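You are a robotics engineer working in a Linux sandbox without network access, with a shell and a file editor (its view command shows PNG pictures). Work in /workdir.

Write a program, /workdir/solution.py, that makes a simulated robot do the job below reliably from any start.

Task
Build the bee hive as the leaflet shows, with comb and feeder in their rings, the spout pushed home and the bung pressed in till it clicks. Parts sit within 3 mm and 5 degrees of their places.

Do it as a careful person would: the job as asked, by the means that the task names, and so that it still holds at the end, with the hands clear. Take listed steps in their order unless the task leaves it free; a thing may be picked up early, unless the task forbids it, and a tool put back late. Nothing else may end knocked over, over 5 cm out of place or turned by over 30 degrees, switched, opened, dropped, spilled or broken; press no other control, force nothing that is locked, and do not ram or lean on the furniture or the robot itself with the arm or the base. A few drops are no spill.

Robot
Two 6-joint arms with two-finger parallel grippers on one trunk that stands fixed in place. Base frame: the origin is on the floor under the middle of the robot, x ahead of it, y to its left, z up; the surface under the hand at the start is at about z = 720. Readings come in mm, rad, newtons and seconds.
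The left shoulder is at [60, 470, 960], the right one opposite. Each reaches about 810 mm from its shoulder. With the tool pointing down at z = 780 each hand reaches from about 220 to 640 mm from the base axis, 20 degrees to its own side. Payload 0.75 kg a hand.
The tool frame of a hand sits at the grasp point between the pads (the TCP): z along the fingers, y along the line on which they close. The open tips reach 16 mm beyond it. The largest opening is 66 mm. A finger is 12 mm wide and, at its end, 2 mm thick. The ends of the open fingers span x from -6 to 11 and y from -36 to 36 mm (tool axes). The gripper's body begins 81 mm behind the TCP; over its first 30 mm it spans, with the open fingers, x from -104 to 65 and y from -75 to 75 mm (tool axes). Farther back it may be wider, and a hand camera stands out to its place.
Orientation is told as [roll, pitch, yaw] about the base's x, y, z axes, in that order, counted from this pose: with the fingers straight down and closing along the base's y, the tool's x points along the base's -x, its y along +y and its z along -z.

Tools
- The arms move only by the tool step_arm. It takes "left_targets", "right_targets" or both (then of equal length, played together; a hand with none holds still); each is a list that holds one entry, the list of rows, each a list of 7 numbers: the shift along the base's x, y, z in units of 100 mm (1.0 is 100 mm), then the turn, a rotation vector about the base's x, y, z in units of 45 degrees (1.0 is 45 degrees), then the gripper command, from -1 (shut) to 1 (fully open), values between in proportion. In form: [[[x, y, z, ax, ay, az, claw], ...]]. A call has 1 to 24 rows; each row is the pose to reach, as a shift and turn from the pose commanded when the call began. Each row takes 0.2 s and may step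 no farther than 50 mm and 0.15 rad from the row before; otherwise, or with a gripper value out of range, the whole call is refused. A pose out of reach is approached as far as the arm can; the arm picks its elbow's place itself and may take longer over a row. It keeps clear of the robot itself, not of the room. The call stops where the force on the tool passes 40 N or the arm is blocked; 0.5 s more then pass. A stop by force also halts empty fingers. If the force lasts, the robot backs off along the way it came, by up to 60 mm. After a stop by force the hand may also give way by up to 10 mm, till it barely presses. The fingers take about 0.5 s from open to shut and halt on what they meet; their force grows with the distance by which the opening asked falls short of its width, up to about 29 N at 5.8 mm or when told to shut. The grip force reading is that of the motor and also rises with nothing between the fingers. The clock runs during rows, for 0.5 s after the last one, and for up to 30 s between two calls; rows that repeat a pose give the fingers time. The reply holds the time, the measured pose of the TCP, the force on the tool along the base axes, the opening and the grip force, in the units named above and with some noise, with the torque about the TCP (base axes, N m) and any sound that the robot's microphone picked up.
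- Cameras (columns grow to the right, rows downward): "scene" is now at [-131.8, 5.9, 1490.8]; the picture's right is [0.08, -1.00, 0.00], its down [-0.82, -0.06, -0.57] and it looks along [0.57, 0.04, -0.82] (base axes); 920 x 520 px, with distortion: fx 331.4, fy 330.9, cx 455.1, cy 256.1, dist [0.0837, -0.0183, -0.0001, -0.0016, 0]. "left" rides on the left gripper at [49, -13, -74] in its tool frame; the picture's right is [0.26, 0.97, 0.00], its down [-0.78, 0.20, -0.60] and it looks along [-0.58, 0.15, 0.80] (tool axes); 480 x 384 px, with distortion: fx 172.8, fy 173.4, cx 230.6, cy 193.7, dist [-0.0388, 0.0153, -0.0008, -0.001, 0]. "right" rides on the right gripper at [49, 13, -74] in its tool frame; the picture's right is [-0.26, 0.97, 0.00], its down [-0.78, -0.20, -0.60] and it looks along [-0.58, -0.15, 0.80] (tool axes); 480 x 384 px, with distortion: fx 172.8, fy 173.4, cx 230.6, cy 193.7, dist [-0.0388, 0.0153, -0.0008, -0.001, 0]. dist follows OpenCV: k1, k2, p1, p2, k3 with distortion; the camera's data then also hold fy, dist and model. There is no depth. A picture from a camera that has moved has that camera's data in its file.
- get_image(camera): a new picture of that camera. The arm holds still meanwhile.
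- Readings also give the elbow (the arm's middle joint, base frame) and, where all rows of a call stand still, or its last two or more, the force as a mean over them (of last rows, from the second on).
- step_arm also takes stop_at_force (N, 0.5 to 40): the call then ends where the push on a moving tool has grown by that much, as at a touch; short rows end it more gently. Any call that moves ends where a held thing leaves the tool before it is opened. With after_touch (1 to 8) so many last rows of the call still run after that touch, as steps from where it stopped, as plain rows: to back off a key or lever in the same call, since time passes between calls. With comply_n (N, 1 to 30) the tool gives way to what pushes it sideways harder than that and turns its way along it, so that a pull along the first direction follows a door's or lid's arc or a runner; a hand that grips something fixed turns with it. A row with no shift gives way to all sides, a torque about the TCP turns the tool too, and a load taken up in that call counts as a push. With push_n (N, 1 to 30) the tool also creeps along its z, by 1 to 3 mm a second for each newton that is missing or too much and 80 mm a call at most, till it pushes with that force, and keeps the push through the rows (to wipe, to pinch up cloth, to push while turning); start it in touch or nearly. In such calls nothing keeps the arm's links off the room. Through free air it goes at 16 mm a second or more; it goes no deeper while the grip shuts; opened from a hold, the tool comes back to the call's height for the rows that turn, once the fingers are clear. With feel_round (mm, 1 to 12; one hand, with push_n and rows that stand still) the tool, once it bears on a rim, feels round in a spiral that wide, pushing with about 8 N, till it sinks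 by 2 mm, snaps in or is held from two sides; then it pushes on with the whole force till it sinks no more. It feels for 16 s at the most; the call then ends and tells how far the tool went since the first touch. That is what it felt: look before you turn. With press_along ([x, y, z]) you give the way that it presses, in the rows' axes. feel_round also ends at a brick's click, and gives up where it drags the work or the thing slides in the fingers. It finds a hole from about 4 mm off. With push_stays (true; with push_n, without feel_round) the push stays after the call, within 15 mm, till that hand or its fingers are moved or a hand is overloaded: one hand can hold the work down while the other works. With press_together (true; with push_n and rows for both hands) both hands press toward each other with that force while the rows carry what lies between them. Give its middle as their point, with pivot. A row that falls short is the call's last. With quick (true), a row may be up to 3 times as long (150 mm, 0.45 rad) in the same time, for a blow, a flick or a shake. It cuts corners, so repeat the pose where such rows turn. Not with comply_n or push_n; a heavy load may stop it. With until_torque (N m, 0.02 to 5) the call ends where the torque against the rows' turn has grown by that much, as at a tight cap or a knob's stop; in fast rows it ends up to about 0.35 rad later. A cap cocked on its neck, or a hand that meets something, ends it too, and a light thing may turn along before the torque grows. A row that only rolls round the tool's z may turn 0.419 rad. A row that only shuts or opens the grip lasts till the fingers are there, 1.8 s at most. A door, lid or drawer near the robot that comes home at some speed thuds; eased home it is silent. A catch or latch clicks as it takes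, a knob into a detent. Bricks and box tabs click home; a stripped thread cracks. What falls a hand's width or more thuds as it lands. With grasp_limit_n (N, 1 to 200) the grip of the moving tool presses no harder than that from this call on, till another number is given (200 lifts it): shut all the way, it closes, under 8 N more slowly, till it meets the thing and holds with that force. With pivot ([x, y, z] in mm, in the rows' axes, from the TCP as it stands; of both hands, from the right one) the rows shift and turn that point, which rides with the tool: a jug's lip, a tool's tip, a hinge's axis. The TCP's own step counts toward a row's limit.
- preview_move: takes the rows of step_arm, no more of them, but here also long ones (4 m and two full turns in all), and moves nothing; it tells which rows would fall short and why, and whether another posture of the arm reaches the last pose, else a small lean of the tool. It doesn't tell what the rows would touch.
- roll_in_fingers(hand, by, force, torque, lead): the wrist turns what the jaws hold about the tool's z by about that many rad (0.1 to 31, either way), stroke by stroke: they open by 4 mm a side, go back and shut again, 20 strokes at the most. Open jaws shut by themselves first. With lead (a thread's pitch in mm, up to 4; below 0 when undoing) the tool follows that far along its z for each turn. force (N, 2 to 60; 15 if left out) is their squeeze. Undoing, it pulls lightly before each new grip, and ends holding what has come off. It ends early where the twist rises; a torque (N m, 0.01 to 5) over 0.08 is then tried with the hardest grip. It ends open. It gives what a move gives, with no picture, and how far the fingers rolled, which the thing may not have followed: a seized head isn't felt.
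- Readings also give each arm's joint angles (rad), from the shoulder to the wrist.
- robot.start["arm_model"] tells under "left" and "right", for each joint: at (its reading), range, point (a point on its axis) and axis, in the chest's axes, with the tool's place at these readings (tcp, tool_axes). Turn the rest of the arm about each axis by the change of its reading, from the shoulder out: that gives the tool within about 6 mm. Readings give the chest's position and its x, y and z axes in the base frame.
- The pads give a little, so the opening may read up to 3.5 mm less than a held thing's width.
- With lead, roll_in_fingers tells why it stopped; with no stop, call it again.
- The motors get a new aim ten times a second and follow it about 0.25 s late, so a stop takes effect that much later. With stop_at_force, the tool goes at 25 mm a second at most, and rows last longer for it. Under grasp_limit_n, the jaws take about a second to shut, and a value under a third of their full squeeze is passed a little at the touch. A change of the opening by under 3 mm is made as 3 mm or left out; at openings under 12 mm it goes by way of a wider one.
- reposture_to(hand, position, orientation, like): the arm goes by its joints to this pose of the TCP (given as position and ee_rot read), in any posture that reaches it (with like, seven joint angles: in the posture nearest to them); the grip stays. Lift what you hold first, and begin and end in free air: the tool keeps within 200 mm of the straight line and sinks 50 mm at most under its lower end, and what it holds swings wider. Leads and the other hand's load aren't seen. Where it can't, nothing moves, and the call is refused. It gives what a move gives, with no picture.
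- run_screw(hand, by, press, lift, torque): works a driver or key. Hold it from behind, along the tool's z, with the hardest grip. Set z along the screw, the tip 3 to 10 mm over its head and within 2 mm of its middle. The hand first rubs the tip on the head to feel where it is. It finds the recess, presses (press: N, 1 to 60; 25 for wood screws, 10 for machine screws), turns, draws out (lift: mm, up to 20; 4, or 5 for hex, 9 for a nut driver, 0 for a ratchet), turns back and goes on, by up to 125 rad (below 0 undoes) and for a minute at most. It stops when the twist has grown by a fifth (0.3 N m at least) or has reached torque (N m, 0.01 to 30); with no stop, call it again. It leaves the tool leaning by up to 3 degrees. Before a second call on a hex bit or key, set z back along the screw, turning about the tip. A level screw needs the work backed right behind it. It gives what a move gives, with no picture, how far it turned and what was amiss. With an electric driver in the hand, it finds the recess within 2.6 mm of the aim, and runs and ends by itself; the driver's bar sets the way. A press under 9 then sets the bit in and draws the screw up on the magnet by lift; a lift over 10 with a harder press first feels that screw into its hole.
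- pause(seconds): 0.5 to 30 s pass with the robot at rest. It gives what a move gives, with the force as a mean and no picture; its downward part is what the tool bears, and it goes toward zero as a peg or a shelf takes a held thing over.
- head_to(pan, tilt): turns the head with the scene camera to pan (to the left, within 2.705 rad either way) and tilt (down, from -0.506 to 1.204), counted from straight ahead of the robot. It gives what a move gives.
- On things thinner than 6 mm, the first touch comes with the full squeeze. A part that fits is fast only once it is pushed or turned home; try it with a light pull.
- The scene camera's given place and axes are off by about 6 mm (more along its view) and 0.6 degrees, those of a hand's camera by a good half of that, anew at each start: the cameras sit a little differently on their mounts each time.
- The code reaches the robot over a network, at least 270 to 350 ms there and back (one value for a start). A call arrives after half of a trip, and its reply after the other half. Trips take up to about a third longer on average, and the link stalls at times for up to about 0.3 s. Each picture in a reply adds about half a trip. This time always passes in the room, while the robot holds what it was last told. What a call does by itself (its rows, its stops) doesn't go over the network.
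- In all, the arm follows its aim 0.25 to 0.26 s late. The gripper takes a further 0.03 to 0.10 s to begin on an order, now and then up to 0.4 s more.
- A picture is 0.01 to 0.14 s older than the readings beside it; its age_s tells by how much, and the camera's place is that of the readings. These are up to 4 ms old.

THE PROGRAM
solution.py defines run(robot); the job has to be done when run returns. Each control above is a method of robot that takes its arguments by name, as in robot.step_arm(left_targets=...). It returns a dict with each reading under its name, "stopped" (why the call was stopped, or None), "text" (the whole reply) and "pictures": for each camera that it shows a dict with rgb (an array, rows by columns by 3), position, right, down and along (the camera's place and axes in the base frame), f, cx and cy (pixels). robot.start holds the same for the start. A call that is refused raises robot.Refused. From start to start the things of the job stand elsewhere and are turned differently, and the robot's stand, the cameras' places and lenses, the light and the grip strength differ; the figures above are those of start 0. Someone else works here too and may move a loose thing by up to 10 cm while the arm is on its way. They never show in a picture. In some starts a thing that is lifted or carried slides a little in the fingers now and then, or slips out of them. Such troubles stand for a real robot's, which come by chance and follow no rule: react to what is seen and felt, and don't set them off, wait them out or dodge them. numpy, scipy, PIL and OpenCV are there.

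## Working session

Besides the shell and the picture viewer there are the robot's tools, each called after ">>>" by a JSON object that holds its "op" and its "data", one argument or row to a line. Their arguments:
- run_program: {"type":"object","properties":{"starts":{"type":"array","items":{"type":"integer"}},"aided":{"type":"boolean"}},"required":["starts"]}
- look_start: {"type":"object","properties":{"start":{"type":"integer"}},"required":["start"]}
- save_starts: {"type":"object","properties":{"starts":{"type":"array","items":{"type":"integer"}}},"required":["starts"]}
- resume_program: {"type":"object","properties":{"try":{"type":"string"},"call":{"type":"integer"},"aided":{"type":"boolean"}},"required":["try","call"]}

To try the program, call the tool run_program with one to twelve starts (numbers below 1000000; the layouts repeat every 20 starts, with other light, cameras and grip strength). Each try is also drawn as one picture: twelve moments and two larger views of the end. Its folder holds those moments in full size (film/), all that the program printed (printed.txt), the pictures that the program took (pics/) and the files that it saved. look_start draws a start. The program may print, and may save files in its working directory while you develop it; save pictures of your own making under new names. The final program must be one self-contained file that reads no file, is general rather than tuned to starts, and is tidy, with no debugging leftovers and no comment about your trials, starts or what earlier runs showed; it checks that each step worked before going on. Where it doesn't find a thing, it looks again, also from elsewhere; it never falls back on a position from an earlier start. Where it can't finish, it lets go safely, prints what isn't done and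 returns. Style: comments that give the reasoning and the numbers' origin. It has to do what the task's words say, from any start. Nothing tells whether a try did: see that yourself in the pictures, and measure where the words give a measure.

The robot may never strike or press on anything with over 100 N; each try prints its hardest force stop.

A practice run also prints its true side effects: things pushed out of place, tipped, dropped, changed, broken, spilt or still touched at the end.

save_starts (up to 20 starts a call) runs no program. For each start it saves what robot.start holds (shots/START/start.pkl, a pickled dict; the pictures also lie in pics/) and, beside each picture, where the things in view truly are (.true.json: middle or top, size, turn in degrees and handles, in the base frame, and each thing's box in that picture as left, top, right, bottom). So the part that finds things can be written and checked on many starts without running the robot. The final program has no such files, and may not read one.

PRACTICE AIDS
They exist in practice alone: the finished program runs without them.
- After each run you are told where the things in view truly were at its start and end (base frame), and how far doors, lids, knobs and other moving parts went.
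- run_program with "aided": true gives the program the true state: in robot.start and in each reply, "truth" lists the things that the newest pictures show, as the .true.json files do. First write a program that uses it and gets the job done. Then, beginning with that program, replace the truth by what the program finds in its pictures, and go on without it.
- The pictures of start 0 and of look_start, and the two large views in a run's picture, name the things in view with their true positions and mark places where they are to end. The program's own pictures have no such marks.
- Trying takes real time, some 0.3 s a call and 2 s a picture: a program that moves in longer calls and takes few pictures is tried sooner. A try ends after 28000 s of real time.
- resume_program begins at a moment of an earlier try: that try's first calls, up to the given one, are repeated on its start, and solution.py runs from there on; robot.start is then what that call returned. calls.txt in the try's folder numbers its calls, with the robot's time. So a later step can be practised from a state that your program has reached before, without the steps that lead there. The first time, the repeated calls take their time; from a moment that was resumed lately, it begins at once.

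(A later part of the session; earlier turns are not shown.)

View /workdir/dev/v.png

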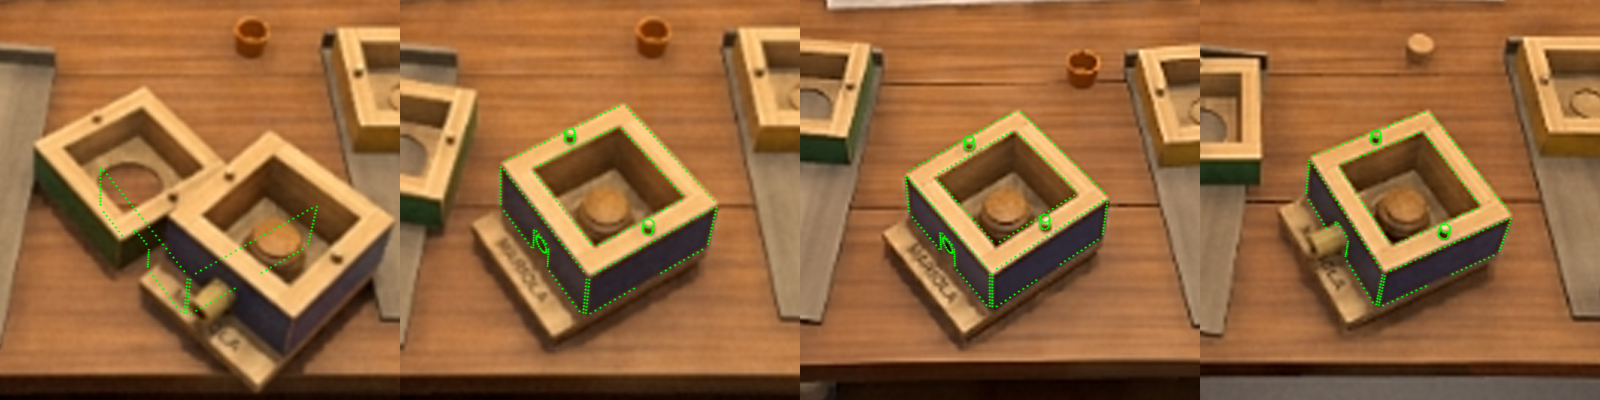

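```bash
cd /workdir; cat src/c_vision.py
```

```text
# ---------------------------------------------------------------- pictures

DIRECTIONS = 12     # edge directions are told apart in steps of 15 degrees
HIDDEN = 0.15       # the evidence granted to an edge that is out of sight, about that of wood grain
BORDER = 60         # px of empty margin round the evidence maps


def geometric_mean(maps, reach):
    return np.prod(maps, 0) ** (1 / len(maps)) if maps else np.zeros((2 * reach + 1,) * 2)


class Picture:
    """A camera's picture and the evidence of edges and colours in it."""

    def __init__(self, camera, data):
        self.camera = camera
        self.rgb = np.asarray(data['rgb'], np.float32)
        self.size = np.array(self.rgb.shape[1::-1])
        self.K = np.array([[data['f'], 0, data['cx']], [0, data['fy'], data['cy']], [0, 0, 1]])
        self.dist = np.array(data['dist'], float)
        u, _, v = np.linalg.svd(np.array([data['right'], data['down'], data['along']]).T)
        self.told = pose(u @ v, data['position'])
        self.maps = self.cast = None

    def pixels(self, points):
        """Projects points of the camera's frame; those behind it land far outside."""
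        xy = points[..., :2] / np.maximum(points[..., 2:], 1e-3)
        x, y = xy[..., 0], xy[..., 1]
        r2 = np.minimum(x * x + y * y, 3)
        k1, k2, p1, p2 = self.dist[:4]
        gain = 1 + k1 * r2 + k2 * r2 * r2
        bent = np.stack([x * gain + 2 * p1 * x * y + p2 * (r2 + 2 * x * x),
                         y * gain + 2 * p2 * x * y + p1 * (r2 + 2 * y * y)], -1)
        return bent * self.K.diagonal()[:2] + self.K[:2, 2]

    def ray(self, uv):
        xy = cv2.undistortPoints(np.reshape(uv, (1, 1, 2)).astype(float), self.K, self.dist)
        return unit(np.r_[xy.ravel(), 1])

    def within(self, uv):
        return ((uv > 3) & (uv < self.size - 4)).all(-1)

    def sample(self, uv):
        uv = uv.astype(np.float32)
        return cv2.remap(self.rgb, uv[..., 0], uv[..., 1], cv2.INTER_CUBIC,
                         borderMode=cv2.BORDER_REPLICATE)

    def balance(self, guess):
        """Finds the cast, by which the table's tint is off. Gives hue, saturation and brightness without it.

        The cast is the commonest offset near the guess. A view of the whole table
        needs no guess: beside the grey boards the table makes up its redder half.
        """
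        log = np.log(cv2.GaussianBlur(self.rgb, (0, 0), 0.6) + 10)
        tints = np.dstack([log[..., 1] - log[..., 0], log[..., 2] - log[..., 0], log.mean(2)])
        table = grid(range(300, 720, 10), range(-600, 600, 10), [TABLE_Z])
        uv = self.pixels(apply(inv(self.told), table))
        u, v = uv[self.within(uv)].astype(int).T
        offsets = tints[v, u] - TABLE_TINT
        if guess is None:
            guess = np.median(offsets[offsets[:, 1] <= np.median(offsets[:, 1])], 0)
        self.cast = guess
        for _ in range(8):
            weight = np.exp(-0.5 * (((offsets - self.cast) / (0.07, 0.15, 0.3)) ** 2).sum(1))
            self.cast = guess + weight @ (offsets - guess) / (weight.sum() + 5)
        a, b, brightness = np.moveaxis(tints - np.float32(self.cast), 2, 0)
        return np.degrees(np.arctan2(b, a)), np.hypot(a, b), brightness

    def prepare(self, cast):
        """One map of 0 to 1 for each edge direction, then one for each colour."""
        log = cv2.GaussianBlur(np.log(self.rgb + 12), (0, 0), 0.9)
        gx, gy = cv2.Sobel(log, -1, 1, 0) / 8, cv2.Sobel(log, -1, 0, 1) / 8
        xx, xy, yy = (gx * gx).sum(2), (gx * gy).sum(2), (gy * gy).sum(2)
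        maps = []
        for a in np.arange(DIRECTIONS) * np.pi / DIRECTIONS:
            c, s = float(np.cos(a)), float(np.sin(a))
            across = np.maximum(xx * c * c + 2 * xy * c * s + yy * s * s, 0)
            edge = np.maximum(np.sqrt(across) - 1.5 * np.sqrt(np.abs(xx + yy - across)), 0)
            maps.append(cv2.GaussianBlur(edge / (edge + 0.05), (0, 0), 0.9))
        shades = self.balance(cast)
        # Where the red is burnt out, hue and saturation tell little.
        trust = np.where(self.rgb[..., 0] > 245, 0.25, 1).astype(np.float32)
        for mean, scatter in COLOURS.values():
            hue, saturation, brightness = (((shade - m) / s) ** 2 for shade, m, s in zip(shades, mean, scatter))
            off = trust ** 2 * (hue + saturation) + brightness
            maps.append(1 / (1 + (off / 6) ** 2))
        self.maps = np.pad(np.array(maps), ((0, 0), (BORDER, BORDER), (BORDER, BORDER)))

    def edge_offsets(self, uv, normal, reach):
        """How far along each normal the likeliest edge lies, and its weight."""
        steps = np.arange(-reach - 1, reach + 1.01, 0.5)
        across = uv[:, None] + steps[:, None] * normal[:, None]
        along = (normal[:, ::-1] * (1, -1))[:, None]
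        profile = sum(self.sample(across + k * along) for k in (-1, 0, 1)) / 3
        slope, steps = norm(profile[:, 2:] - profile[:, :-2]), steps[2:-2]
        before, middle, after = slope[:, :-2], slope[:, 1:-1], slope[:, 2:]
        peaks = (middle >= before) & (middle > after) & (middle > 3)    # 3: the grain
        merit = peaks * np.sqrt(middle) * np.exp(-(steps / reach) ** 2)
        best = np.arange(len(uv)), merit.argmax(1)
        a, b, c = before[best], middle[best], after[best]
        offset = steps[best[1]] + 0.25 * (a - c) / np.minimum(a - 2 * b + c, -1e-6)
        return np.where(peaks[best], offset, 0), peaks[best] * b / (b + 8)


class Sight:
    """One shape in one picture. Poses are the part's, in the camera's frame."""

    def __init__(self, picture, shape, blockers):
        self.picture, self.shape, self.blockers = picture, shape, blockers

    def shows(self, T, points):
        seen = apply(T, points)
        return self.picture.within(self.picture.pixels(seen)) & ~self.blockers.hide(seen, 0 * Z)

    def edges(self, T):
        """The edges in view, and their share of those that the part turns to us."""
        rows = self.shape.outline(inv(T)[:3, 3])
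        shown = self.shows(T, rows[:, :3])
        return rows[shown], shown.mean() if len(rows) else 0

    def project(self, T, rows):
        uv = self.picture.pixels(apply(T, rows[:, :3]))
        along = unit(self.picture.pixels(apply(T, rows[:, :3] + 0.2 * rows[:, 3:])) - uv)
        return uv, along[:, ::-1] * (-1, 1)

    def evidence(self, T, reach):
        """Mean edge and colour evidence for all shifts of up to reach px."""
        shape, picture = self.shape, self.picture
        windows = sliding_window_view(picture.maps, (2 * reach + 1,) * 2, (1, 2))

        def mean(channel, uv, weight):
            u, v = (np.round(uv).astype(int) + BORDER - reach).T
            return np.tensordot(np.float32(weight / weight.sum()), windows[channel, v, u], 1)

        rows, share = self.edges(T)
        uv, normal = self.project(T, rows)
        direction = np.round(np.arctan2(normal[:, 1], normal[:, 0]) / np.pi * DIRECTIONS)
        direction = direction.astype(int) % DIRECTIONS
        # A round part's outline has to be there all round, or any corner would pass for it.
        u, v = (uv - picture.pixels(apply(T, shape.centre))).T
        sectors = [np.arctan2(v, u) // (np.pi / 4) == k for k in range(-4, 4)] if shape.round else [direction >= 0]
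        edge = geometric_mean([mean(direction[these], uv[these], np.ones(these.sum())) if these.sum() > 1
                               else np.full(windows.shape[-2:], HIDDEN) for these in sectors], reach)
        # A few edges would match anything, so over half hidden counts against a pose.
        edge *= min(1, 2 * share)
        eye, points = inv(T)[:3, 3], shape.spots[:, :3]
        facing = (unit(eye - points) * shape.spots[:, 3:]).sum(1) - 0.15
        shown = (facing > 0) & self.shows(T, points) & ~shape.body.hide(points, eye)
        # Likewise each colour that should show has to be there.
        groups = [(index, shown & (shape.spot_colours == index)) for index in np.unique(shape.spot_colours)]
        return edge, geometric_mean([mean(DIRECTIONS + index, picture.pixels(apply(T, points[these])), facing[these])
                                     for index, these in groups if facing[these].sum() > 1], reach)

    def match(self, T, reach):
        """The best shift of the pose across the picture, as (score, pose)."""
        edge, colour = self.evidence(T, reach)
        score = edge * (0.1 + colour)
        v, u = np.unravel_index(score.argmax(), score.shape)
        centre = apply(T, self.shape.centre)
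        there = self.picture.ray(self.picture.pixels(centre) + (u - reach, v - reach))
        return score[v, u], pose(aligning(centre, there)) @ T

    def support(self, T):
        """Edges that are found speak for a pose, edges that are missing against it."""
        return (self.evidence(T, 1)[0].max() - 0.25) * len(self.edges(T)[0])

    def hunt(self, T, doubt, reach):
        """The likeliest few poses within the doubt: random tries, ever closer round the best."""
        root, rng = np.linalg.cholesky(doubt), np.random.default_rng(0)
        centre, best = self.shape.centre, [T]
        for scale, reach in ((1, reach), (0.8, min(reach, 10)), (0.5, 5), (0.3, 3))[:2 + 2 * (reach > 8)]:
            tries = list(best)
            for seed in itertools.islice(itertools.cycle(best), 28):
                U = seed @ nudge(scale * root @ rng.standard_normal(6))
                tries.append(pose(aligning(apply(U, centre), apply(seed, centre))) @ U)
            best = [U for _, U in sorted((self.match(U, reach) for U in tries), key=first)[-4:]]
        return best

    def fit(self, T, doubt, reaches=(4, 3, 2, 1.5, 1.5)):
        """Fits the edges, starting at T; doubt is the covariance that ties the fit to T.

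        Gives the pose, the information that the edges alone hold about a twist
        of it (matrix and vector), and the share of the edges that were met.
        """
        start, tie = T, np.linalg.inv(doubt)
        for reach in reaches:
            rows, _ = self.edges(T)
            if len(rows) < 12:
                return T, np.zeros((6, 6)), np.zeros(6), 0
            points = rows[:, :3]
            uv, normal = self.project(T, rows)
            offset, strength = self.picture.edge_offsets(uv, normal, reach)
            slope = np.stack([((self.picture.pixels(apply(T, points + 0.1 * e)) - uv) * normal).sum(1)
                              for e in np.eye(3)], 1) / 0.1
            J = np.c_[slope, np.cross(points, slope)]
            J[:, 5] *= not self.shape.round
            back, x = twist(inv(T) @ start), np.zeros(6)
            for _ in range(4):
                # Neighbouring points err alike: all count as 30 points of 0.3 px.
                met = strength / (1 + ((offset - J @ x) / (0.35 * reach)) ** 2) ** 2
                weighted = J.T * met * min(1, 30 / len(rows)) / 0.3 ** 2
                x = np.linalg.solve(weighted @ J + tie, weighted @ offset + tie @ back)
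            T = T @ nudge(x)
        return T, weighted @ J, weighted @ (offset - J @ x), met.mean()
```

```bash
cd /workdir/dev; grep -n "COLOURS" -B4 -A14 ../src/b_shapes.py | head -60; cat > k59.py <<'EOF'
from lib import *
rows=[]
for d in sorted(glob.glob('/workdir/runs/0[34]*')):
    run=d.split('/')[-1]
    if run<'038' or not os.path.exists(d+'/log.pkl'): continue
    R=Run(run)
    for step in (1,5):
        es=[e for e in R.log if e['kind']=='state' and e['step']==step]
        if not es: continue
        e=es[0]; dd=pickle.loads(e['state']); w=World(); w.__dict__=dd.pop('world'); p=R.pic(e['n'])
        hsv=p.balance(p.cast); nm='blue frame'; si=w.sight(p,nm); sh=si.shape; T=si.match(w.relative('scene camera',nm)[0],2)[1]
        eye,pts=inv(T)[:3,3],sh.spots[:,:3]; facing=(unit(eye-pts)*sh.spots[:,3:]).sum(1)-.15
        shown=(facing>0)&si.shows(T,pts)&~sh.body.hide(pts,eye)&(sh.spot_colours==list(COLOURS).index('blue'))
        u,v=np.round(p.pixels(apply(T,pts[shown]))).astype(int).T
        rows.append((step,run,round(float(w.score(p,nm,2)),2),*[round(float(np.median(c[v,u])),2) for c in (hsv[0]%360,hsv[1],hsv[2])]))
for r in sorted(rows): print(*r)
EOF
python3 k59.py
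```

```text
77-        self.solids, self.edges, self.cones = solids, np.vstack(edges), cones
78-        self.yaws, self.twins, self.rests, self.levels, self.blur = yaws, twins, rests, levels, blur
79-        self.spots = np.vstack([points for _, points in colours])
80-        self.spot_colours = np.concatenate(
81:            [[list(COLOURS).index(name)] * len(points) for name, points in colours])
82-        self.body = Solids([(np.eye(4), solids)])
83-        self.skin = np.vstack([self.edges[::2, :3], self.spots[:, :3]])
84-        low, high = self.edges[:, :3].min(0), self.edges[:, :3].max(0)
85-        self.centre, self.half = (low + high) / 2, (high - low) / 2
86-        self.radius = self.half.max()
87-        self.round = all(solid[6] for solid in solids)
88-
89-    def outline(self, eye):
90-        """Rows of (point, tangent) of the edges that show from the eye."""
91-        edges = self.edges
92-        rows = [edges[((eye - edges[:, :3]) * edges[:, 6:]).sum(1) >= 0, :6]]
93-        for x, y, r0, z0, r1, z1 in self.cones:
94-            slope = (r1 - r0) / (z1 - z0)
95-            cos = (r0 + slope * (eye[2] - z0)) / (np.hypot(eye[0] - x, eye[1] - y) + 1e-9)
--
210-# A tint is (log green/red, log blue/red, log brightness). Each picture is shifted
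211-# till the table has this one, which takes out the light and the camera's cast.
212-TABLE_TINT = np.array([-0.44, -0.99, 4.61])
213-# Mean and scatter of each material's hue (degrees), saturation and brightness.
214:COLOURS = {
215-    'grey': ((-114.5, 0.5, 4.75), (5, 0.1, 0.35)),
216-    'wood': ((-111, 0.78, 5.1), (2.5, 0.1, 0.2)),
217-    'blue': ((68, 0.7, 4.05), (14, 0.25, 0.4)),
218-    'green': ((-28, 0.43, 3.8), (24, 0.13, 0.35)),
219-    'yellow': ((-103.8, 1.77, 4.1), (2, 0.25, 0.3)),
220-    'red': ((-128.8, 1.87, 4.53), (2.5, 0.3, 0.3)),
221-    'pink': ((-119.3, 1.21, 4.78), (1.5, 0.13, 0.2)),
222-    'wax': ((-109.5, 1.25, 4.4), (1.5, 0.2, 0.4)),
223-    'orange': ((-111.3, 2.06, 3.75), (2.5, 0.35, 0.4)),
224-    'cork': ((-112.5, 0.9, 4.6), (1.8, 0.14, 0.45)),
225-    'straw': ((-107, 0.9, 4.65), (2.3, 0.17, 0.5)),
226-    'black': ((0, 0.2, 3.3), (1000, 0.25, 0.6)),
227-}
228-
1 038_start306 0.59 75.28 0.49 4.02
1 038_start308 0.53 78.66 0.33 4.07
1 038_start310 0.6 80.4 0.34 4.23
1 038_start311 0.57 72.99 0.46 4.14
1 038_start312 0.51 80.5 0.37 4.11
1 038_start313 0.56 89.11 0.33 3.7
1 038_start314 0.53 69.19 0.63 4.27
1 038_start315 0.46 87.36 0.48 4.02
1 038_start316 0.64 71.11 0.49 4.04
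1 038_start317 0.37 81.21 0.34 4.28
1 038_start318 0.62 133.92 0.52 4.02
1 038_start319 0.49 78.63 0.53 4.18
1 039_start312 0.5 80.25 0.39 4.1
1 039_start320 0.66 68.31 0.7 4.39
1 039_start321 0.68 77.71 0.39 4.28
1 039_start322 0.7 71.16 0.53 3.99
1 039_start323 0.56 105.08 0.67 4.13
1 039_start324 0.7 67.87 0.59 3.91
1 039_start325 0.74 66.07 0.73 4.09
1 039_start326 0.49 80.47 0.42 4.17
1 039_start327 0.7 68.86 0.76 4.09
1 039_start328 0.44 84.55 0.48 4.15
1 039_start329 0.68 70.7 0.62 3.81
1 039_start336 0.64 72.2 0.46 4.01
1 040_start312 0.5 80.58 0.4 4.1
1 040_start330 0.6 92.83 0.32 4.19
1 040_start331 0.64 66.08 0.69 4.25
1 040_start332 0.6 70.81 0.52 4.12
1 040_start333 0.7 70.5 0.67 3.9
1 040_start334 0.67 65.84 0.56 4.16
1 040_start335 0.5 83.82 0.46 4.07
1 040_start337 0.58 79.64 0.29 4.05
1 040_start338 0.62 133.79 0.62 4.01
1 040_start339 0.61 73.02 0.47 4.08
1 040_start340 0.65 69.81 0.55 4.36
1 040_start341 0.7 72.83 0.47 4.33
5 038_start306 0.46 124.83 0.27 4.03
5 038_start308 0.28 175.07 0.21 4.08
5 038_start310 0.39 166.05 0.29 4.06
5 038_start311 0.26 168.71 0.26 4.07
5 038_start313 0.13 181.91 0.17 4.01
5 038_start314 0.56 140.88 0.56 4.18
5 038_start315 0.57 144.01 0.47 3.87
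5 038_start316 0.56 147.2 0.41 4.02
5 038_start317 0.4 155.81 0.37 4.11
5 038_start318 0.13 189.1 0.23 4.0
5 038_start319 0.56 125.26 0.44 4.1
5 039_start320 0.6 148.92 0.59 4.15
5 039_start321 0.23 174.79 0.23 4.02
5 039_start322 0.11 194.5 0.2 3.98
5 039_start323 0.61 143.59 0.51 4.06
5 039_start324 0.25 155.84 0.2 4.08
5 039_start325 0.5 164.97 0.39 3.98
5 039_start326 0.5 115.89 0.3 4.08
5 039_start327 0.5 93.34 0.38 4.19
5 039_start328 0.41 125.56 0.32 4.18
5 039_start329 0.54 105.23 0.38 4.02
5 039_start336 0.54 139.5 0.43 4.1
5 040_start312 0.12 207.7 0.24 4.06
5 040_start330 0.34 152.97 0.22 4.05
5 040_start331 0.54 111.26 0.34 4.09
5 040_start332 0.24 147.58 0.18 4.01
5 040_start333 0.54 83.83 0.36 4.08
5 040_start334 0.57 151.22 0.38 4.05
5 040_start335 0.61 150.45 0.45 4.0
5 040_start337 0.08 222.21 0.31 3.95
5 040_start338 0.16 203.97 0.22 3.94
5 040_start339 0.19 156.15 0.17 4.05
5 040_start340 0.31 182.06 0.28 4.03
5 040_start341 0.47 144.11 0.3 4.03
```

```bash
cd /workdir/dev; grep -n "def wrap" -A3 ../src/a_geom.py; cat > t.py <<'EOF'
from ed import *
sub('c_vision.py','''            hue, saturation, brightness = (((shade - m) / s) ** 2 for shade, m, s in zip(shades, mean, scatter))
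''','''            hue, saturation, brightness = ((wrap(shade - m) / s) ** 2 for shade, m, s in zip(shades, mean, scatter))
''')
EOF
cat > k60.py <<'EOF'
from lib import *
import built
models={'old':((68,0.7,4.05),(14,.25,.4)),'a':((110,0.5,4.05),(30,.25,.4)),'b':((120,0.45,4.05),(40,.25,.3))}
_b=Picture.balance
def bal(s,g):
    h,sa,br=_b(s,g); s.hsv=h,sa,br; return h,sa,br
Picture.balance=bal
def setblue(p,m):
    h,sa,br=p.hsv; mean,sc=m; trust=np.where(p.rgb[...,0]>245,.25,1)
    off=trust**2*((((h-mean[0]+180)%360-180)/sc[0])**2+((sa-mean[1])/sc[1])**2)+((br-mean[2])/sc[2])**2
    p.maps[DIRECTIONS+list(COLOURS).index('blue'),BORDER:-BORDER,BORDER:-BORDER]=1/(1+(off/6)**2)
res={k:[] for k in models}
for d in sorted(glob.glob('/workdir/runs/0[34]*')):
    run=d.split('/')[-1]
    if run<'038' or not os.path.exists(d+'/log.pkl'): continue
    R=Run(run); out={k:[] for k in models}
    es=[[e for e in R.log if e['kind']=='state' and e['step']==step] for step in (1,5)]
    if not all(es): continue
    for e in (es[0][0],es[1][0]):
        dd=pickle.loads(e['state']); w=World(); w.__dict__=dd.pop('world'); p=R.pic(e['n'])
        for k,m in models.items():
            setblue(p,m); out[k].append(float(w.score(p,'blue frame',2)))
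            if e['step']==1:
                w2=World(); w2.__dict__=copy.deepcopy(w.__dict__); T=w.pose('blue frame')
                for n in w.parts():
                    if n not in BOARDS: w2.forget(n)
                best=0
                for n in w.parts():
                    if n in BOARDS or n=='blue frame' or SHAPES[n].round: continue
                    f=w2.scan(p,'blue frame',np.eye(4),724,[(w.pose(n)[:3,3],50)]); best=max([best]+[float(s) for s,U in f])
                out[k].append(best)
    for k in models: res[k].append(out[k])
for k in models: print(k); print(np.percentile(res[k],[0,10,50,90,100],axis=0).T)
EOF
python3 k60.py
```

```text
109:def wrap(degrees):
110-    return (degrees + 180) % 360 - 180
111-
112-
old
[[0.37 0.49 0.61 0.7  0.74]
 [0.   0.   0.   0.15 0.18]
 [0.1  0.13 0.44 0.57 0.61]]
a
[[0.47 0.5  0.62 0.66 0.68]
 [0.   0.14 0.21 0.24 0.27]
 [0.34 0.45 0.55 0.59 0.66]]
b
[[0.46 0.5  0.61 0.66 0.68]
 [0.26 0.27 0.28 0.31 0.35]
 [0.49 0.52 0.59 0.63 0.68]]
```

```bash
cd /workdir/dev; python3 t.py; cat > t.py <<'EOF'
from ed import *
sub('b_shapes.py',"""    'blue': ((68, 0.7, 4.05), (14, 0.25, 0.4)),
""","""    'blue': ((110, 0.5, 4.05), (28, 0.25, 0.4)),     # the red table's glow turns it purple
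""")
EOF
python3 t.py; python3 k57.py; awk 'length>120' ../src/*.py
```

```text
test 038_start306 197 6 70 -> [-0.46 -0.18] 0.9 0.2
test 038_start308 91 4 27 -> [ 16.72 -21.01] -15.0 0.0
test 038_start308 301 10 62 -> [-1.44  0.83] 0.5 0.4
test 038_start314 206 5 33 -> [-1.23 -0.11] -1.6 0.2
test 038_start314 278 8 36 -> [1.71 1.39] 1.2 0.4
test 038_start318 112 4 79 -> [-1.33 -1.01] -1.5 0.6
test 038_start319 299 9 59 -> [ 0.71 -1.94] -1.2 0.4
test 038_start319 347 10 53 -> [ 0.35 -0.5 ] -1.5 0.4
test 038_start319 364 10 29 -> [ 1.  -1.8] -1.3 0.4
test 039_start322 296 11 48 -> [-4.09 -0.1 ] 0.3 0.6
test 039_start323 91 4 29 -> [-19.37  22.01] -3.5 0.0
test 039_start323 281 10 49 -> [-0.05 -0.33] -0.6 0.4
test 039_start327 291 10 79 -> [-2.15  0.17] 0.0 0.3
test 039_start328 304 10 66 -> [-65.93   0.12] -5.7 0.4
test 039_start329 109 4 30 -> [-0.6   0.38] 1.4 0.6
test 039_start329 326 11 73 -> [-3.23 -0.28] -1.0 0.5
test 040_start330 267 8 46 -> [1.37 0.7 ] 0.7 0.4
test 040_start332 256 8 72 -> [-1.38  0.05] -0.5 0.4
test 040_start334 263 8 49 -> [ 0.25 -0.04] 0.5 0.5
test 040_start335 238 8 56 -> [ 0.4 -2.3] -0.1 0.4
real 040_start337 209 [36.96 55.07] -11.913101359815329
test 040_start340 276 8 74 -> [-3.35 -0.52] 1.1 0.4
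test 040_start340 408 11 64 -> [-0.14 -0.23] 0.9 0.4
test 040_start341 126 5 57 -> [-0.62  1.1 ] -1.3 0.3
287 [(0.03, '040_start337', 209, 6), (0.29, '038_start313', 118, 4), (0.32, '040_start337', 129, 5), (0.37, '040_start337', 192, 6), (0.4, '039_start328', 212, 7), (0.41, '039_start322', 102, 5), (0.42, '040_start312', 207, 5), (0.43, '038_start318', 207, 6), (0.43, '040_start312', 300, 7), (0.43, '040_start338', 137, 5), (0.44, '038_start314', 303, 9), (0.45, '038_start313', 153, 5)]
```

```bash
cd /workdir/dev; cat > t.py <<'EOF'
from ed import *
span('g_job.py','''    def trace_hive(self, picture):''','''    def overview(self):''','''    def trace_hive(self, picture):
        """Searches for the hive's top if none of its frames shows any more: a blow may have shoved it."""
        world, hive = self.world, self.hive()
        if max(world.score(picture, name, 2) for name in hive[:-1] or hive) > FOUND:
            return
        for name in filter(world.aloft, self.loose()):
            world.forget(name)
        T = world.pose(hive[0])
        found = world.scan(picture, hive[0], np.eye(4), T[2, 3], [(T[:3, 3], 130)], world.parts())
        if found and found[0][0] > 1.5 * FOUND:
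            U = found[0][1]
            U = U @ turn(Z, 90 * round(heading((inv(U) @ T)[:3, 0]) / 90))      # from above it is square
            world.local['floor'] = U @ inv(T) @ world.local['floor']
            world.slip('floor', 6)

''')
EOF
python3 t.py; python3 k57.py | grep -v "^test" ; python3 mk.py 6 040_start337 6
```

```text
real 040_start337 209 [ 4.19 -0.66] 0.9698447661076273
287 [(0.03, '040_start337', 209, 6), (0.29, '038_start313', 118, 4), (0.32, '040_start337', 129, 5), (0.37, '040_start337', 192, 6), (0.4, '039_start328', 212, 7), (0.41, '039_start322', 102, 5), (0.42, '040_start312', 207, 5), (0.43, '038_start318', 207, 6), (0.43, '040_start312', 300, 7), (0.43, '040_start338', 137, 5), (0.44, '038_start314', 303, 9), (0.45, '038_start313', 153, 5)]
resume 040_start337 call 192
```

>>> {"op": "resume_program", "data": {
  "try": "040_start337",
  "call": 192,
  "aided": true
}}

```text
start 337: the program ran to its end; ended at 530 s after 47 calls; force stops 0; side effects: none; picture: runs/041_start337/film.png
truly, at the start (base frame, mm): hive floor middle [507.0, -79.0, 738.0], turned 89.0 degrees; wax comb middle [579.0, 233.0, 744.0], turned -5.0 degrees; blue brood frame middle [472.0, 339.0, 763.0], turned 2.0 degrees; entrance spout middle [387.0, 139.0, 739.0], turned -97.0 degrees; green riser frame middle [494.0, 92.0, 756.0], turned -103.0 degrees; yellow honey frame middle [566.0, -299.0, 753.0], turned -90.0 degrees; yellow honey frame middle [386.0, -448.0, 753.0], turned -38.0 degrees; orange feeder middle [646.0, -158.0, 734.0], turned 102.0 degrees; hive lid middle [567.0, -459.0, 744.0], turned -90.0 degrees; cork bung middle [447.0, -191.0, 734.0], turned 49.0 degrees; honey board middle [491.0, -379.0, 735.0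], turned -90.0 degrees; brood board middle [483.0, 204.0, 735.0], turned -97.0 degrees
truly, at the end (base frame, mm): hive floor middle [401.0, -77.0, 738.0], turned -148.0 degrees; wax comb middle [410.0, -91.0, 762.0], turned -105.0 degrees; blue brood frame middle [410.0, -90.0, 781.0], turned -148.0 degrees; entrance spout middle [374.0, -31.0, 768.0], turned -148.0 degrees; green riser frame middle [411.0, -90.0, 834.0], turned -148.0 degrees; yellow honey frame middle [566.0, -299.0, 753.0], turned -90.0 degrees; yellow honey frame middle [386.0, -448.0, 753.0], turned -38.0 degrees; orange feeder middle [646.0, -158.0, 734.0], turned 102.0 degrees; hive lid middle [567.0, -459.0, 744.0], turned -90.0 degrees; cork bung middle [447.0, -317.0, 742.0], turned 32.0 degrees; corn mill crank middle [510.0, -779.0, 905.0], turned to -0.0 degrees (shut 0.0, open 360.0); honey board middle [491.0, -379.0, 735.0], turned -90.0 degrees
truly, parts that move: corn mill crank turns from 0 (shut) to 360 (open) degrees: -0 at the start, -0 to -0 on the way, -0 at the end
Setback: the left arm stopped in row 4 (left hand): the held thing left the tool; the commanded pose is now the measured one
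real 118 s, cpu 11 s, calls 239 | [236]   miss green frame [ 0.4 -0.4  0.5] 0.35
```

```bash
cd /workdir/dev; ./n.sh 041_start337 192 240 all | head -40;  python3 k54.py 041_start337 190 240 green | head
```

```text
[192] === step 6 ('green frame',) t=428 cpu=0
[192]   miss green frame [168.2 110.8 -78.1] 45.48
[192] plan green frame left 0.01 G [54. -3. 35.] z [-0. -0. -1.] goal [499.  92. 728.]
[192] plan green frame left 0.64 G [54.  1. 35.] z [-0.   -0.5  -0.87] goal [415. -91. 806.]
[194]   track left green frame ok met 0.67 sc 0.66 sh 0.72 chi 4 r [0.4 1.3 1.4] [-0.   0.3 -0.2]
[195]   settle left True [-0.5  0.5 -2.3]
[197]   settle left True [ 0.7 -0.7 -1.5]
[198] grip left (0, 200) 17.50 31.60
[200]   track left green frame FAIL met 0.19 sc 0.09 sh 0.39 chi -1
[200]   track left green frame FAIL met 0.20 sc 0.16 sh 0.39 chi -1
[200]   track left green frame FAIL met 0.20 sc 0.14 sh 0.30 chi -1
[202]   track right blue frame ok met 0.50 sc 0.73 sh 0.94 chi 2 r [ 0.5 -0.1 -0.6] [ 0.5 -0.2  0.1]
[202]   track right floor ok met 0.44 sc 0.02 sh 0.15 chi 1 r [-2.8 -5.8 -5.4] [-1.7 -0.9  0.8]
[203] STOPPED stopped in row 4 (left hand): the held thing left the tool; the commanded pose is now the measured one
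[203] SETBACK the left arm stopped in row 4 (left hand): the held thing left the tool; the commanded pose is now the measured one
[204]   to_go green frame [172.1 106.4  12.9]
[205] grip left (31.0,) 31.20 0.10
[209] === step 6 ('green frame',) t=466 cpu=5
[211]   track left green frame ok met 0.67 sc 0.77 sh 0.91 chi 2 r [-1.3 -0.1  1.2] [-0.4 -0.   0.3]
[211]   miss green frame [160.1 113.6 -78.1] 43.97
[211] plan green frame left 0.01 G [54. -3. 35.] z [-0. -0. -1.] goal [490.  90. 728.]
[211] plan green frame left 1.32 G [54. -2. 35.] z [-0.   -0.64 -0.77] goal [415. -91. 806.]
[213]   track left green frame ok met 0.67 sc 0.64 sh 0.67 chi 2 r [0.9 1.1 0.7] [ 0.1  0.1 -0.4]
[214]   settle left True [ 0.6  0.2 -1. ]
[218]   settle left False [ 1.3 -2.3  0.1]
[219] grip left (0, 200) 17.50 32.20
[221]   track left green frame ok met 0.51 sc 0.05 sh 0.38 chi 2 r [ 0.1 -0.6  1.4] [-0.6 -0.2 -0.3]
[223]   track right blue frame ok met 0.58 sc 0.75 sh 0.92 chi 1 r [ 0.6 -0.5  0.4] [0.2 0.  0. ]
[223]   track right floor ok met 0.42 sc 0.03 sh 0.21 chi 1 r [-0.5  0.7  1.2] [ 0.3 -0.1  0. ]
[225]   track left green frame ok met 0.58 sc 0.05 sh 0.40 chi 9 r [ 0.1 -1.2 -4.8] [-2.9 -0.3  0.1]
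[226]   track right blue frame ok met 0.61 sc 0.14 sh 0.36 chi 2 r [-0.4 -0.6 -0.5] [-0.5  0.3 -0.3]
[226]   track right floor FAIL met 0.38 sc 0.02 sh 0.14 chi -1
[226]   track right green frame ok met 0.52 sc 0.69 sh 0.87 chi 3 r [-0.6 -2.6  0.4] [-0.3  0.1 -0. ]
[228]   track right blue frame ok met 0.74 sc 0.09 sh 0.25 chi 1 r [-0.  -0.7 -0.1] [-0.6  0.2  0. ]
[228]   track right floor ok met 0.72 sc 0.03 sh 0.19 chi 3 r [-3.9  0.4 -4.2] [ 1.5  4.7 -2.8]
[228]   track right green frame ok met 0.43 sc 0.70 sh 0.86 chi 4 r [ 0.1 -2.7  1.1] [-0.3  0.1 -0. ]
[229]   to_go green frame [ 1.1  0.  10. ]
[230]   to_go green frame [2.3 1.9 3.2]
[231]   to_go green frame [ 2.3  0.3 -0.1]
[232]   track right blue frame ok met 0.75 sc 0.38 sh 0.23 chi 3 r [-2.2 -2.5 -0.2] [-0.9  0.6 -0.7]
194 green riser frame [494.0, 92.0, 756.0] -103 [125.0, 125.0, 56.0]
200 green riser frame [491.0, 91.0, 757.0] -102 [125.0, 125.0, 56.0]
202 green riser frame [490.0, 92.0, 757.0] -102 [125.0, 125.0, 56.0]
209 green riser frame [485.0, 90.0, 756.0] -104 [125.0, 125.0, 56.0]
221 green riser frame [488.0, 89.0, 783.0] -104 [125.0, 125.0, 56.0]
225 green riser frame [405.0, -93.0, 859.0] -148 [125.0, 125.0, 56.0]
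228 green riser frame [410.0, -90.0, 848.0] -148 [125.0, 125.0, 56.0]
232 green riser frame [411.0, -90.0, 834.0] -148 [125.0, 125.0, 56.0]
```

```bash
cd /workdir/dev; cat > t.py <<'EOF'
from ed import *
span('g_job.py','''        # A part that has slid down the pads would''','''    def let_go(''','''        self.check_hold(side, name)

    def check_hold(self, side, name):
        """Sees that a part has risen with the hand. Slid down the pads, it would hit what it is carried over."""
        world, picture = self.world, self.picture(side)
        T = world.pose(name)
        if not world.follow(picture, [name], name, (1, 4)):
            upward = np.r_[T[2, :3], 0 * Z]
            world.loosen(name, np.outer(upward, upward) * ROOM ** 2)
            world.track(picture, name)
        if (T - world.pose(name))[2, 3] > 0.6 * ROOM:
            raise Setback(f'the {name} has slid in the fingers')

''')
EOF
python3 t.py; cat > k61.py <<'EOF'
from lib import *
R=Run('041_start337'); e=[e for e in R.tracks if e['n']==200][0]; w=R.world(e); p=R.pic(200)
j=Job.__new__(Job); j.world=w; j.picture=lambda s:p; T=w.pose('green frame'); print(T[:3,3])
try: j.check_hold('left','green frame')
except Setback as s: print(s)
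print(w.pose('green frame')[:3,3])
im=overlay(p,[(w.sight(p,'green frame'),w.relative('left camera','green frame')[0])],2); cv2.imwrite('v.png',im)
EOF
python3 k61.py; cat > k62.py <<'EOF'
import glob,re,collections
# how often does the holding hand's own view fit, by part?
c=collections.Counter()
for f in glob.glob('/workdir/runs/0[34]*/notes.txt'):
    L=open(f).read().split('\n'); name=None
    for i,l in enumerate(L):
        m=re.match(r'\[(\d+)\] grip (\w+) \(0, 200\)',l)
        if l.split('] ')[-1].startswith('plan'): name=re.match(r'.*plan (.*?) (left|right)',l).group(1)
        if m and name:
            side=m.group(2); n=None; ok=False
            for x in L[i+1:]:
                if 'SETBACK' in x or 'grip' in x: break
                mm=re.match(r'\[(\d+)\]   track %s %s (\w+)'%(side,name),x)
                if mm:
                    if n is None: n=mm.group(1)
                    if mm.group(1)!=n: break
                    ok|=mm.group(2)=='ok'
            if n: c[name,ok]+=1
print(sorted(c.items()))
EOF
python3 k62.py
```

```text
[500.69  90.18 759.45]
[500.69  90.18 759.45]
[]
```

View /workdir/dev/v.png

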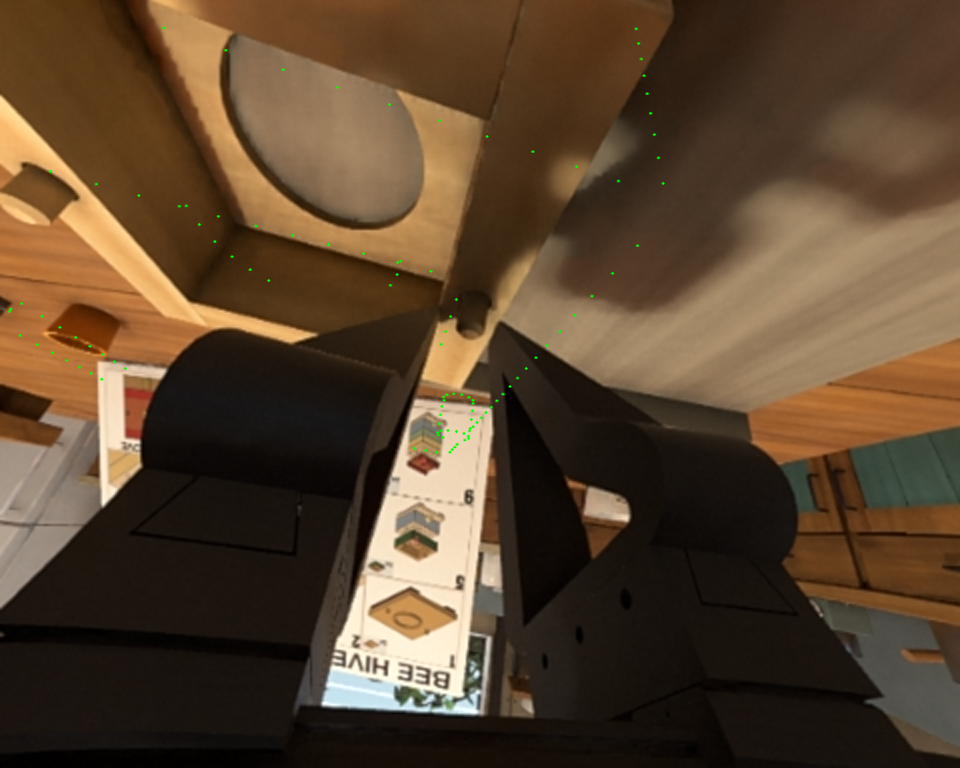

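```bash
cd /workdir/dev; sed -i "s/if l.split('\] ')\[-1\].startswith('plan')/if re.match(r'\\\\[\\\\d+\\\\] plan',l)/" k62.py; python3 k62.py; cat > t.py <<'EOF'
from ed import *
span('g_job.py','''    def check_hold(self, side, name):''','''    def let_go(''','''    def check_hold(self, side, name):
        """Sees that a part has risen with the hand. Slid down the pads, it would hit what it is carried over."""
        world, picture = self.world, self.picture(side)
        T, held = world.pose(name), world.local[name]
        for depth in range(0, 40, 10):
            world.local[name] = inv(world.pose(side)) @ shift(0, 0, -depth) @ T
            if world.follow(picture, [name], name, (1, 4)):
                break
        else:
            world.local[name] = held
        if (T - world.pose(name))[2, 3] > 0.6 * ROOM:
            raise Setback(f'the {name} has slid in the fingers')

''')
EOF
python3 t.py; python3 k61.py
```

```text
[(('blue frame', False), 6), (('blue frame', True), 56), (('bung', False), 1), (('bung', True), 89), (('comb', True), 58), (('feeder', False), 1), (('feeder', True), 116), (('first yellow frame', True), 59), (('green frame', False), 8), (('green frame', True), 52), (('lid', False), 2), (('lid', True), 57), (('second yellow frame', False), 3), (('second yellow frame', True), 54), (('spout', False), 1), (('spout', True), 62)]
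[500.69  90.18 759.45]
the green frame has slid in the fingers
[495.08  92.48 729.84]
```

View /workdir/dev/v.png

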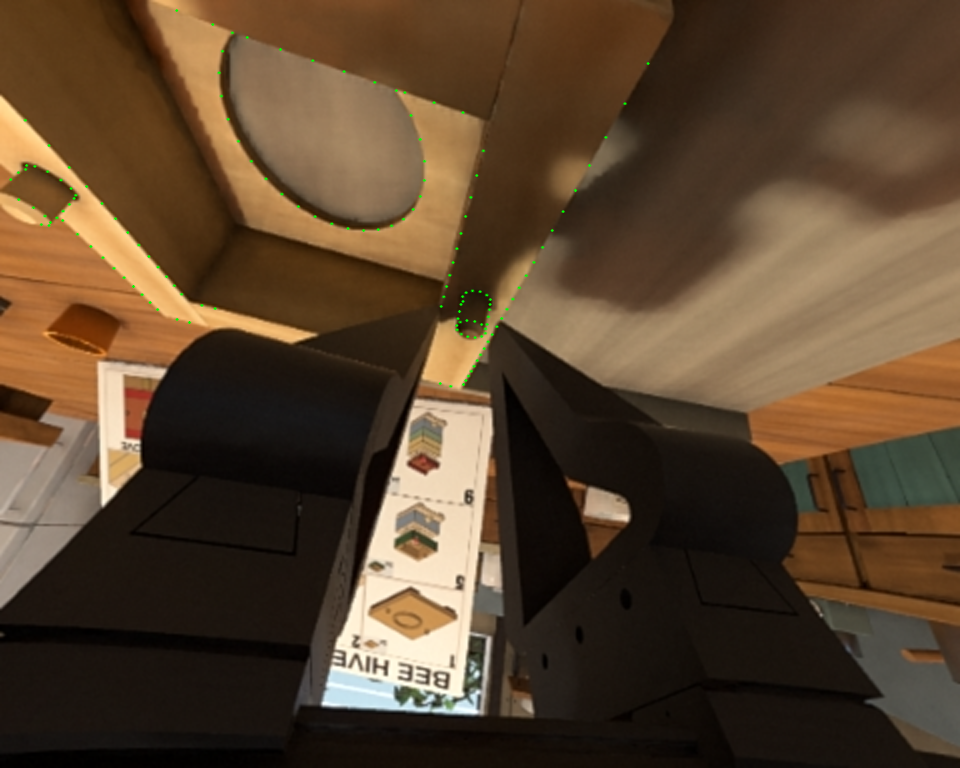

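```bash
cd /workdir/dev; cat > t.py <<'EOF'
from ed import *
sub('g_job.py','''> 0.6 * ROOM:
''','''> 0.6 * ROOM:
            self.sink(side)
            self.let_go(side, name, None)
''')
EOF
python3 t.py; python3 mk.py 6 040_start337 6; cat mock.py | head -60
```

```text
resume 040_start337 call 192
from lib import *
import built,traceback
from scipy.spatial.transform import Rotation as Rot
def layout(s):
    st,W=shot(s)
    for c in ('left','right'):
        for n,T in true_poses(json.load(open(f'/workdir/shots/{s}/pics/000_{c}.true.json'))['things']).items():
            if n not in W and 'yellow' not in n: W[n]=T
    for n in W:
        if 'frame' in n or n=='lid': W[n][2,3]=np.clip(W[n][2,3],720,728)
    return st,W
class Fake:
    class Refused(Exception): pass
    def __init__(s,st): s.start=st; s.T={h:read_pose(st,h) for h in SIDES}; s.o={h:66. for h in SIDES}; s.t=0; s.n=0; s.width=10; s.pics=0; s.low=1e9
    def rep(s):
        r=dict(stopped=None,text='',heard='snap',t=s.t); s.n+=1
        for h in SIDES:
            r[h+'_position']=s.T[h][:3,3]; r[h+'_ee_rot']=Rot.from_matrix((s.T[h]@inv(DOWN))[:3,:3]).as_euler('xyz'); r[h+'_opening']=s.o[h]
            q=inverse(h,s.T[h]); r[h+'_joint angles']=np.insert(q,2,0); r[h+'_wrist_force']=r[h+'_mean force']=np.zeros(3); r[h+'_gripper_force']=0
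        return r
    def head_to(s,**k): return s.rep()
    def pause(s,**k): return s.rep()
    def step_arm(s,**k):
        for h in SIDES:
            rows=k.get(h+'_targets')
            if rows:
                A=s.T[h]; last=A; assert len(rows[0])<=24
                for r in rows[0]:
                    T=pose(rot(np.array(r[3:6])*45*DEG)@A[:3,:3],A[:3,3]+100*np.array(r[:3])); x=twist(inv(last)@T); assert norm(x[:3])<50 and norm(x[3:])<.15,x; last=T; s.t+=.2
                    assert -1<=r[6]<=1
                s.T[h]=last; o=(r[6]+1)*33; s.o[h]=s.width if o==0 else o; s.t+=.8
        return s.rep()
class Pic:
    def __init__(s,c): s.camera=c
class Si:
    def match(s,*a): return (1,None)
    def edges(s,*a): return ([0]*30,1)
def go(s,verbose=False):
    st,W=layout(s)
    if len(W)<12: print(s,'incomplete',set(SHAPES)-set(W))
    Rig.slack=lambda r,s,q:(np.zeros(6),np.full(6,1e-9)); bot=Fake(st)
    def pic(self,c): bot.pics+=1; return Pic(c)
    Rig.picture=pic; World.track=lambda *a:True; World.score=lambda *a:1; World.sight=lambda *a:Si(); World.stand=lambda *a:True
    job=Job(bot); job.world.put('scene camera',None,np.eye(4),spread(1,1))
    for n,T in W.items(): job.world.put(n,None,T,spread(1,1))
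    job.world.search=lambda *a,**k:[]
    def reach(side,name,G,*a,**k):
        bot.width=46 if name=='blue frame' and job.world.parent[name] else 0 if job.world.parent[name] else width_of(name,G); out.append('%s:%s%d'%(name[:3] if 'yel' not in name else 'yel',side[0],np.degrees(np.arccos(min(1,-(job.world.pose(name)@G)[2,2]))).round())); return Job.reach(job,side,name,G,*a,**k)
    def ss(side):
        job.slide(side,job.tool_at('spout',14))
        try: job.push_backed(side); out.append('back %.2f'%COST[-1])
        except NoWay as e: out.append('NOBACK %s'%e)
    job.start_spout=ss
    Rig.press=lambda *a,**k:None
    job.start_bung=lambda side:job.slide(side,job.tool_at('bung',4))
    job.reach=reach; out=[]; t0=time.time()
    extra(job,bot)
    for i,(_,step) in enumerate(job.steps()):
        nm=getattr(step,'args',[None])[0]
        if nm in SHAPES and nm not in W: job.world.put(nm,*SEATS[nm],spread(1,1)); job.built.append(nm); continue
```

>>> {"op": "resume_program", "data": {
  "try": "040_start337",
  "call": 192,
  "aided": true
}}

```text
start 337: the program ran to its end; ended at 486 s after 27 calls; force stops 0; side effects: none; picture: runs/042_start337/film.png
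truly, at the start (base frame, mm): hive floor middle [507.0, -79.0, 738.0], turned 89.0 degrees; wax comb middle [579.0, 233.0, 744.0], turned -5.0 degrees; blue brood frame middle [472.0, 339.0, 763.0], turned 2.0 degrees; entrance spout middle [387.0, 139.0, 739.0], turned -97.0 degrees; green riser frame middle [494.0, 92.0, 756.0], turned -103.0 degrees; yellow honey frame middle [566.0, -299.0, 753.0], turned -90.0 degrees; yellow honey frame middle [386.0, -448.0, 753.0], turned -38.0 degrees; orange feeder middle [646.0, -158.0, 734.0], turned 102.0 degrees; hive lid middle [567.0, -459.0, 744.0], turned -90.0 degrees; cork bung middle [447.0, -191.0, 734.0], turned 49.0 degrees; honey board middle [491.0, -379.0, 735.0], turned -90.0 degrees; brood board middle [483.0, 204.0, 735.0], turned -97.0 degrees
truly, at the end (base frame, mm): hive floor middle [400.0, -78.0, 738.0], turned -148.0 degrees; wax comb middle [409.0, -91.0, 762.0], turned -104.0 degrees; blue brood frame middle [408.0, -91.0, 781.0], turned -148.0 degrees; entrance spout middle [372.0, -33.0, 768.0], turned -148.0 degrees; green riser frame middle [409.0, -91.0, 834.0], turned -148.0 degrees; yellow honey frame middle [566.0, -299.0, 753.0], turned -90.0 degrees; yellow honey frame middle [386.0, -448.0, 753.0], turned -38.0 degrees; orange feeder middle [646.0, -158.0, 734.0], turned 102.0 degrees; hive lid middle [567.0, -459.0, 744.0], turned -90.0 degrees; cork bung middle [447.0, -317.0, 742.0], turned 32.0 degrees; corn mill crank middle [510.0, -779.0, 905.0], turned to -0.0 degrees (shut 0.0, open 360.0); honey board middle [491.0, -379.0, 735.0], turned -90.0 degrees
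truly, parts that move: corn mill crank turns from 0 (shut) to 360 (open) degrees: -0 at the start, -0 to -0 on the way, -0 at the end
real 81 s, cpu 6 s, calls 219 | [219]   search scene bung [(0.38, [453.0, -319.0, 724.0], 1), (0.38, [453.0, -318.0, 724.0], 1)]
```

```bash
cd /workdir/dev; cat > x4.py <<'EOF'

_lift = Rig.lift; _once = []
def lift(self, side, rise):
    if self.held(side) and not _once:
        _once.append(1); self.grip(side, 25); _lift(self, side, 21); self.grip(side, 0); return
    _lift(self, side, rise)
Rig.lift = lift
EOF
python3 mk.py 6 040_start337 6 x4.py
```

```text
resume 040_start337 call 192
```

>>> {"op": "resume_program", "data": {
  "try": "040_start337",
  "call": 192,
  "aided": true
}}

```text
start 337: the program ran to its end; ended at 534 s after 48 calls; force stops 0; side effects: none; picture: runs/043_start337/film.png
truly, at the start (base frame, mm): hive floor middle [507.0, -79.0, 738.0], turned 89.0 degrees; wax comb middle [579.0, 233.0, 744.0], turned -5.0 degrees; blue brood frame middle [472.0, 339.0, 763.0], turned 2.0 degrees; entrance spout middle [387.0, 139.0, 739.0], turned -97.0 degrees; green riser frame middle [494.0, 92.0, 756.0], turned -103.0 degrees; yellow honey frame middle [566.0, -299.0, 753.0], turned -90.0 degrees; yellow honey frame middle [386.0, -448.0, 753.0], turned -38.0 degrees; orange feeder middle [646.0, -158.0, 734.0], turned 102.0 degrees; hive lid middle [567.0, -459.0, 744.0], turned -90.0 degrees; cork bung middle [447.0, -191.0, 734.0], turned 49.0 degrees; honey board middle [491.0, -379.0, 735.0], turned -90.0 degrees; brood board middle [483.0, 204.0, 735.0], turned -97.0 degrees
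truly, at the end (base frame, mm): hive floor middle [406.0, -76.0, 738.0], turned -149.0 degrees; wax comb middle [415.0, -90.0, 762.0], turned -105.0 degrees; blue brood frame middle [415.0, -89.0, 781.0], turned -149.0 degrees; entrance spout middle [380.0, -30.0, 768.0], turned -149.0 degrees; green riser frame middle [415.0, -88.0, 834.0], turned -150.0 degrees; yellow honey frame middle [566.0, -299.0, 753.0], turned -90.0 degrees; yellow honey frame middle [386.0, -448.0, 753.0], turned -38.0 degrees; orange feeder middle [646.0, -158.0, 734.0], turned 102.0 degrees; hive lid middle [567.0, -459.0, 744.0], turned -90.0 degrees; cork bung middle [447.0, -317.0, 742.0], turned 32.0 degrees; corn mill crank middle [510.0, -779.0, 905.0], turned to -0.0 degrees (shut 0.0, open 360.0); honey board middle [491.0, -379.0, 735.0], turned -90.0 degrees
truly, parts that move: corn mill crank turns from 0 (shut) to 360 (open) degrees: -0 at the start, -0 to -0 on the way, -0 at the end
Setback: the green frame slips from the fingers
real 161 s, cpu 10 s, calls 240 | [240]   search scene bung [(0.39, [453.0, -319.0, 724.0], 1), (0.39, [452.0, -319.0, 724.0], 1)]
```

```bash
cd /workdir/dev; cat > x4.py <<'EOF'

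_lift = Rig.lift; _once = []
def lift(self, side, rise):
    name = self.held(side)
    if name and not _once:
        _once.append(1); self.grip(side, 25); _lift(self, side, 21)
        self.world.parent[name] = None; self.grip(side, 0); self.world.parent[name] = side; return
    _lift(self, side, rise)
Rig.lift = lift
EOF
python3 mk.py 6 040_start337 6 x4.py
```

```text
resume 040_start337 call 192
```

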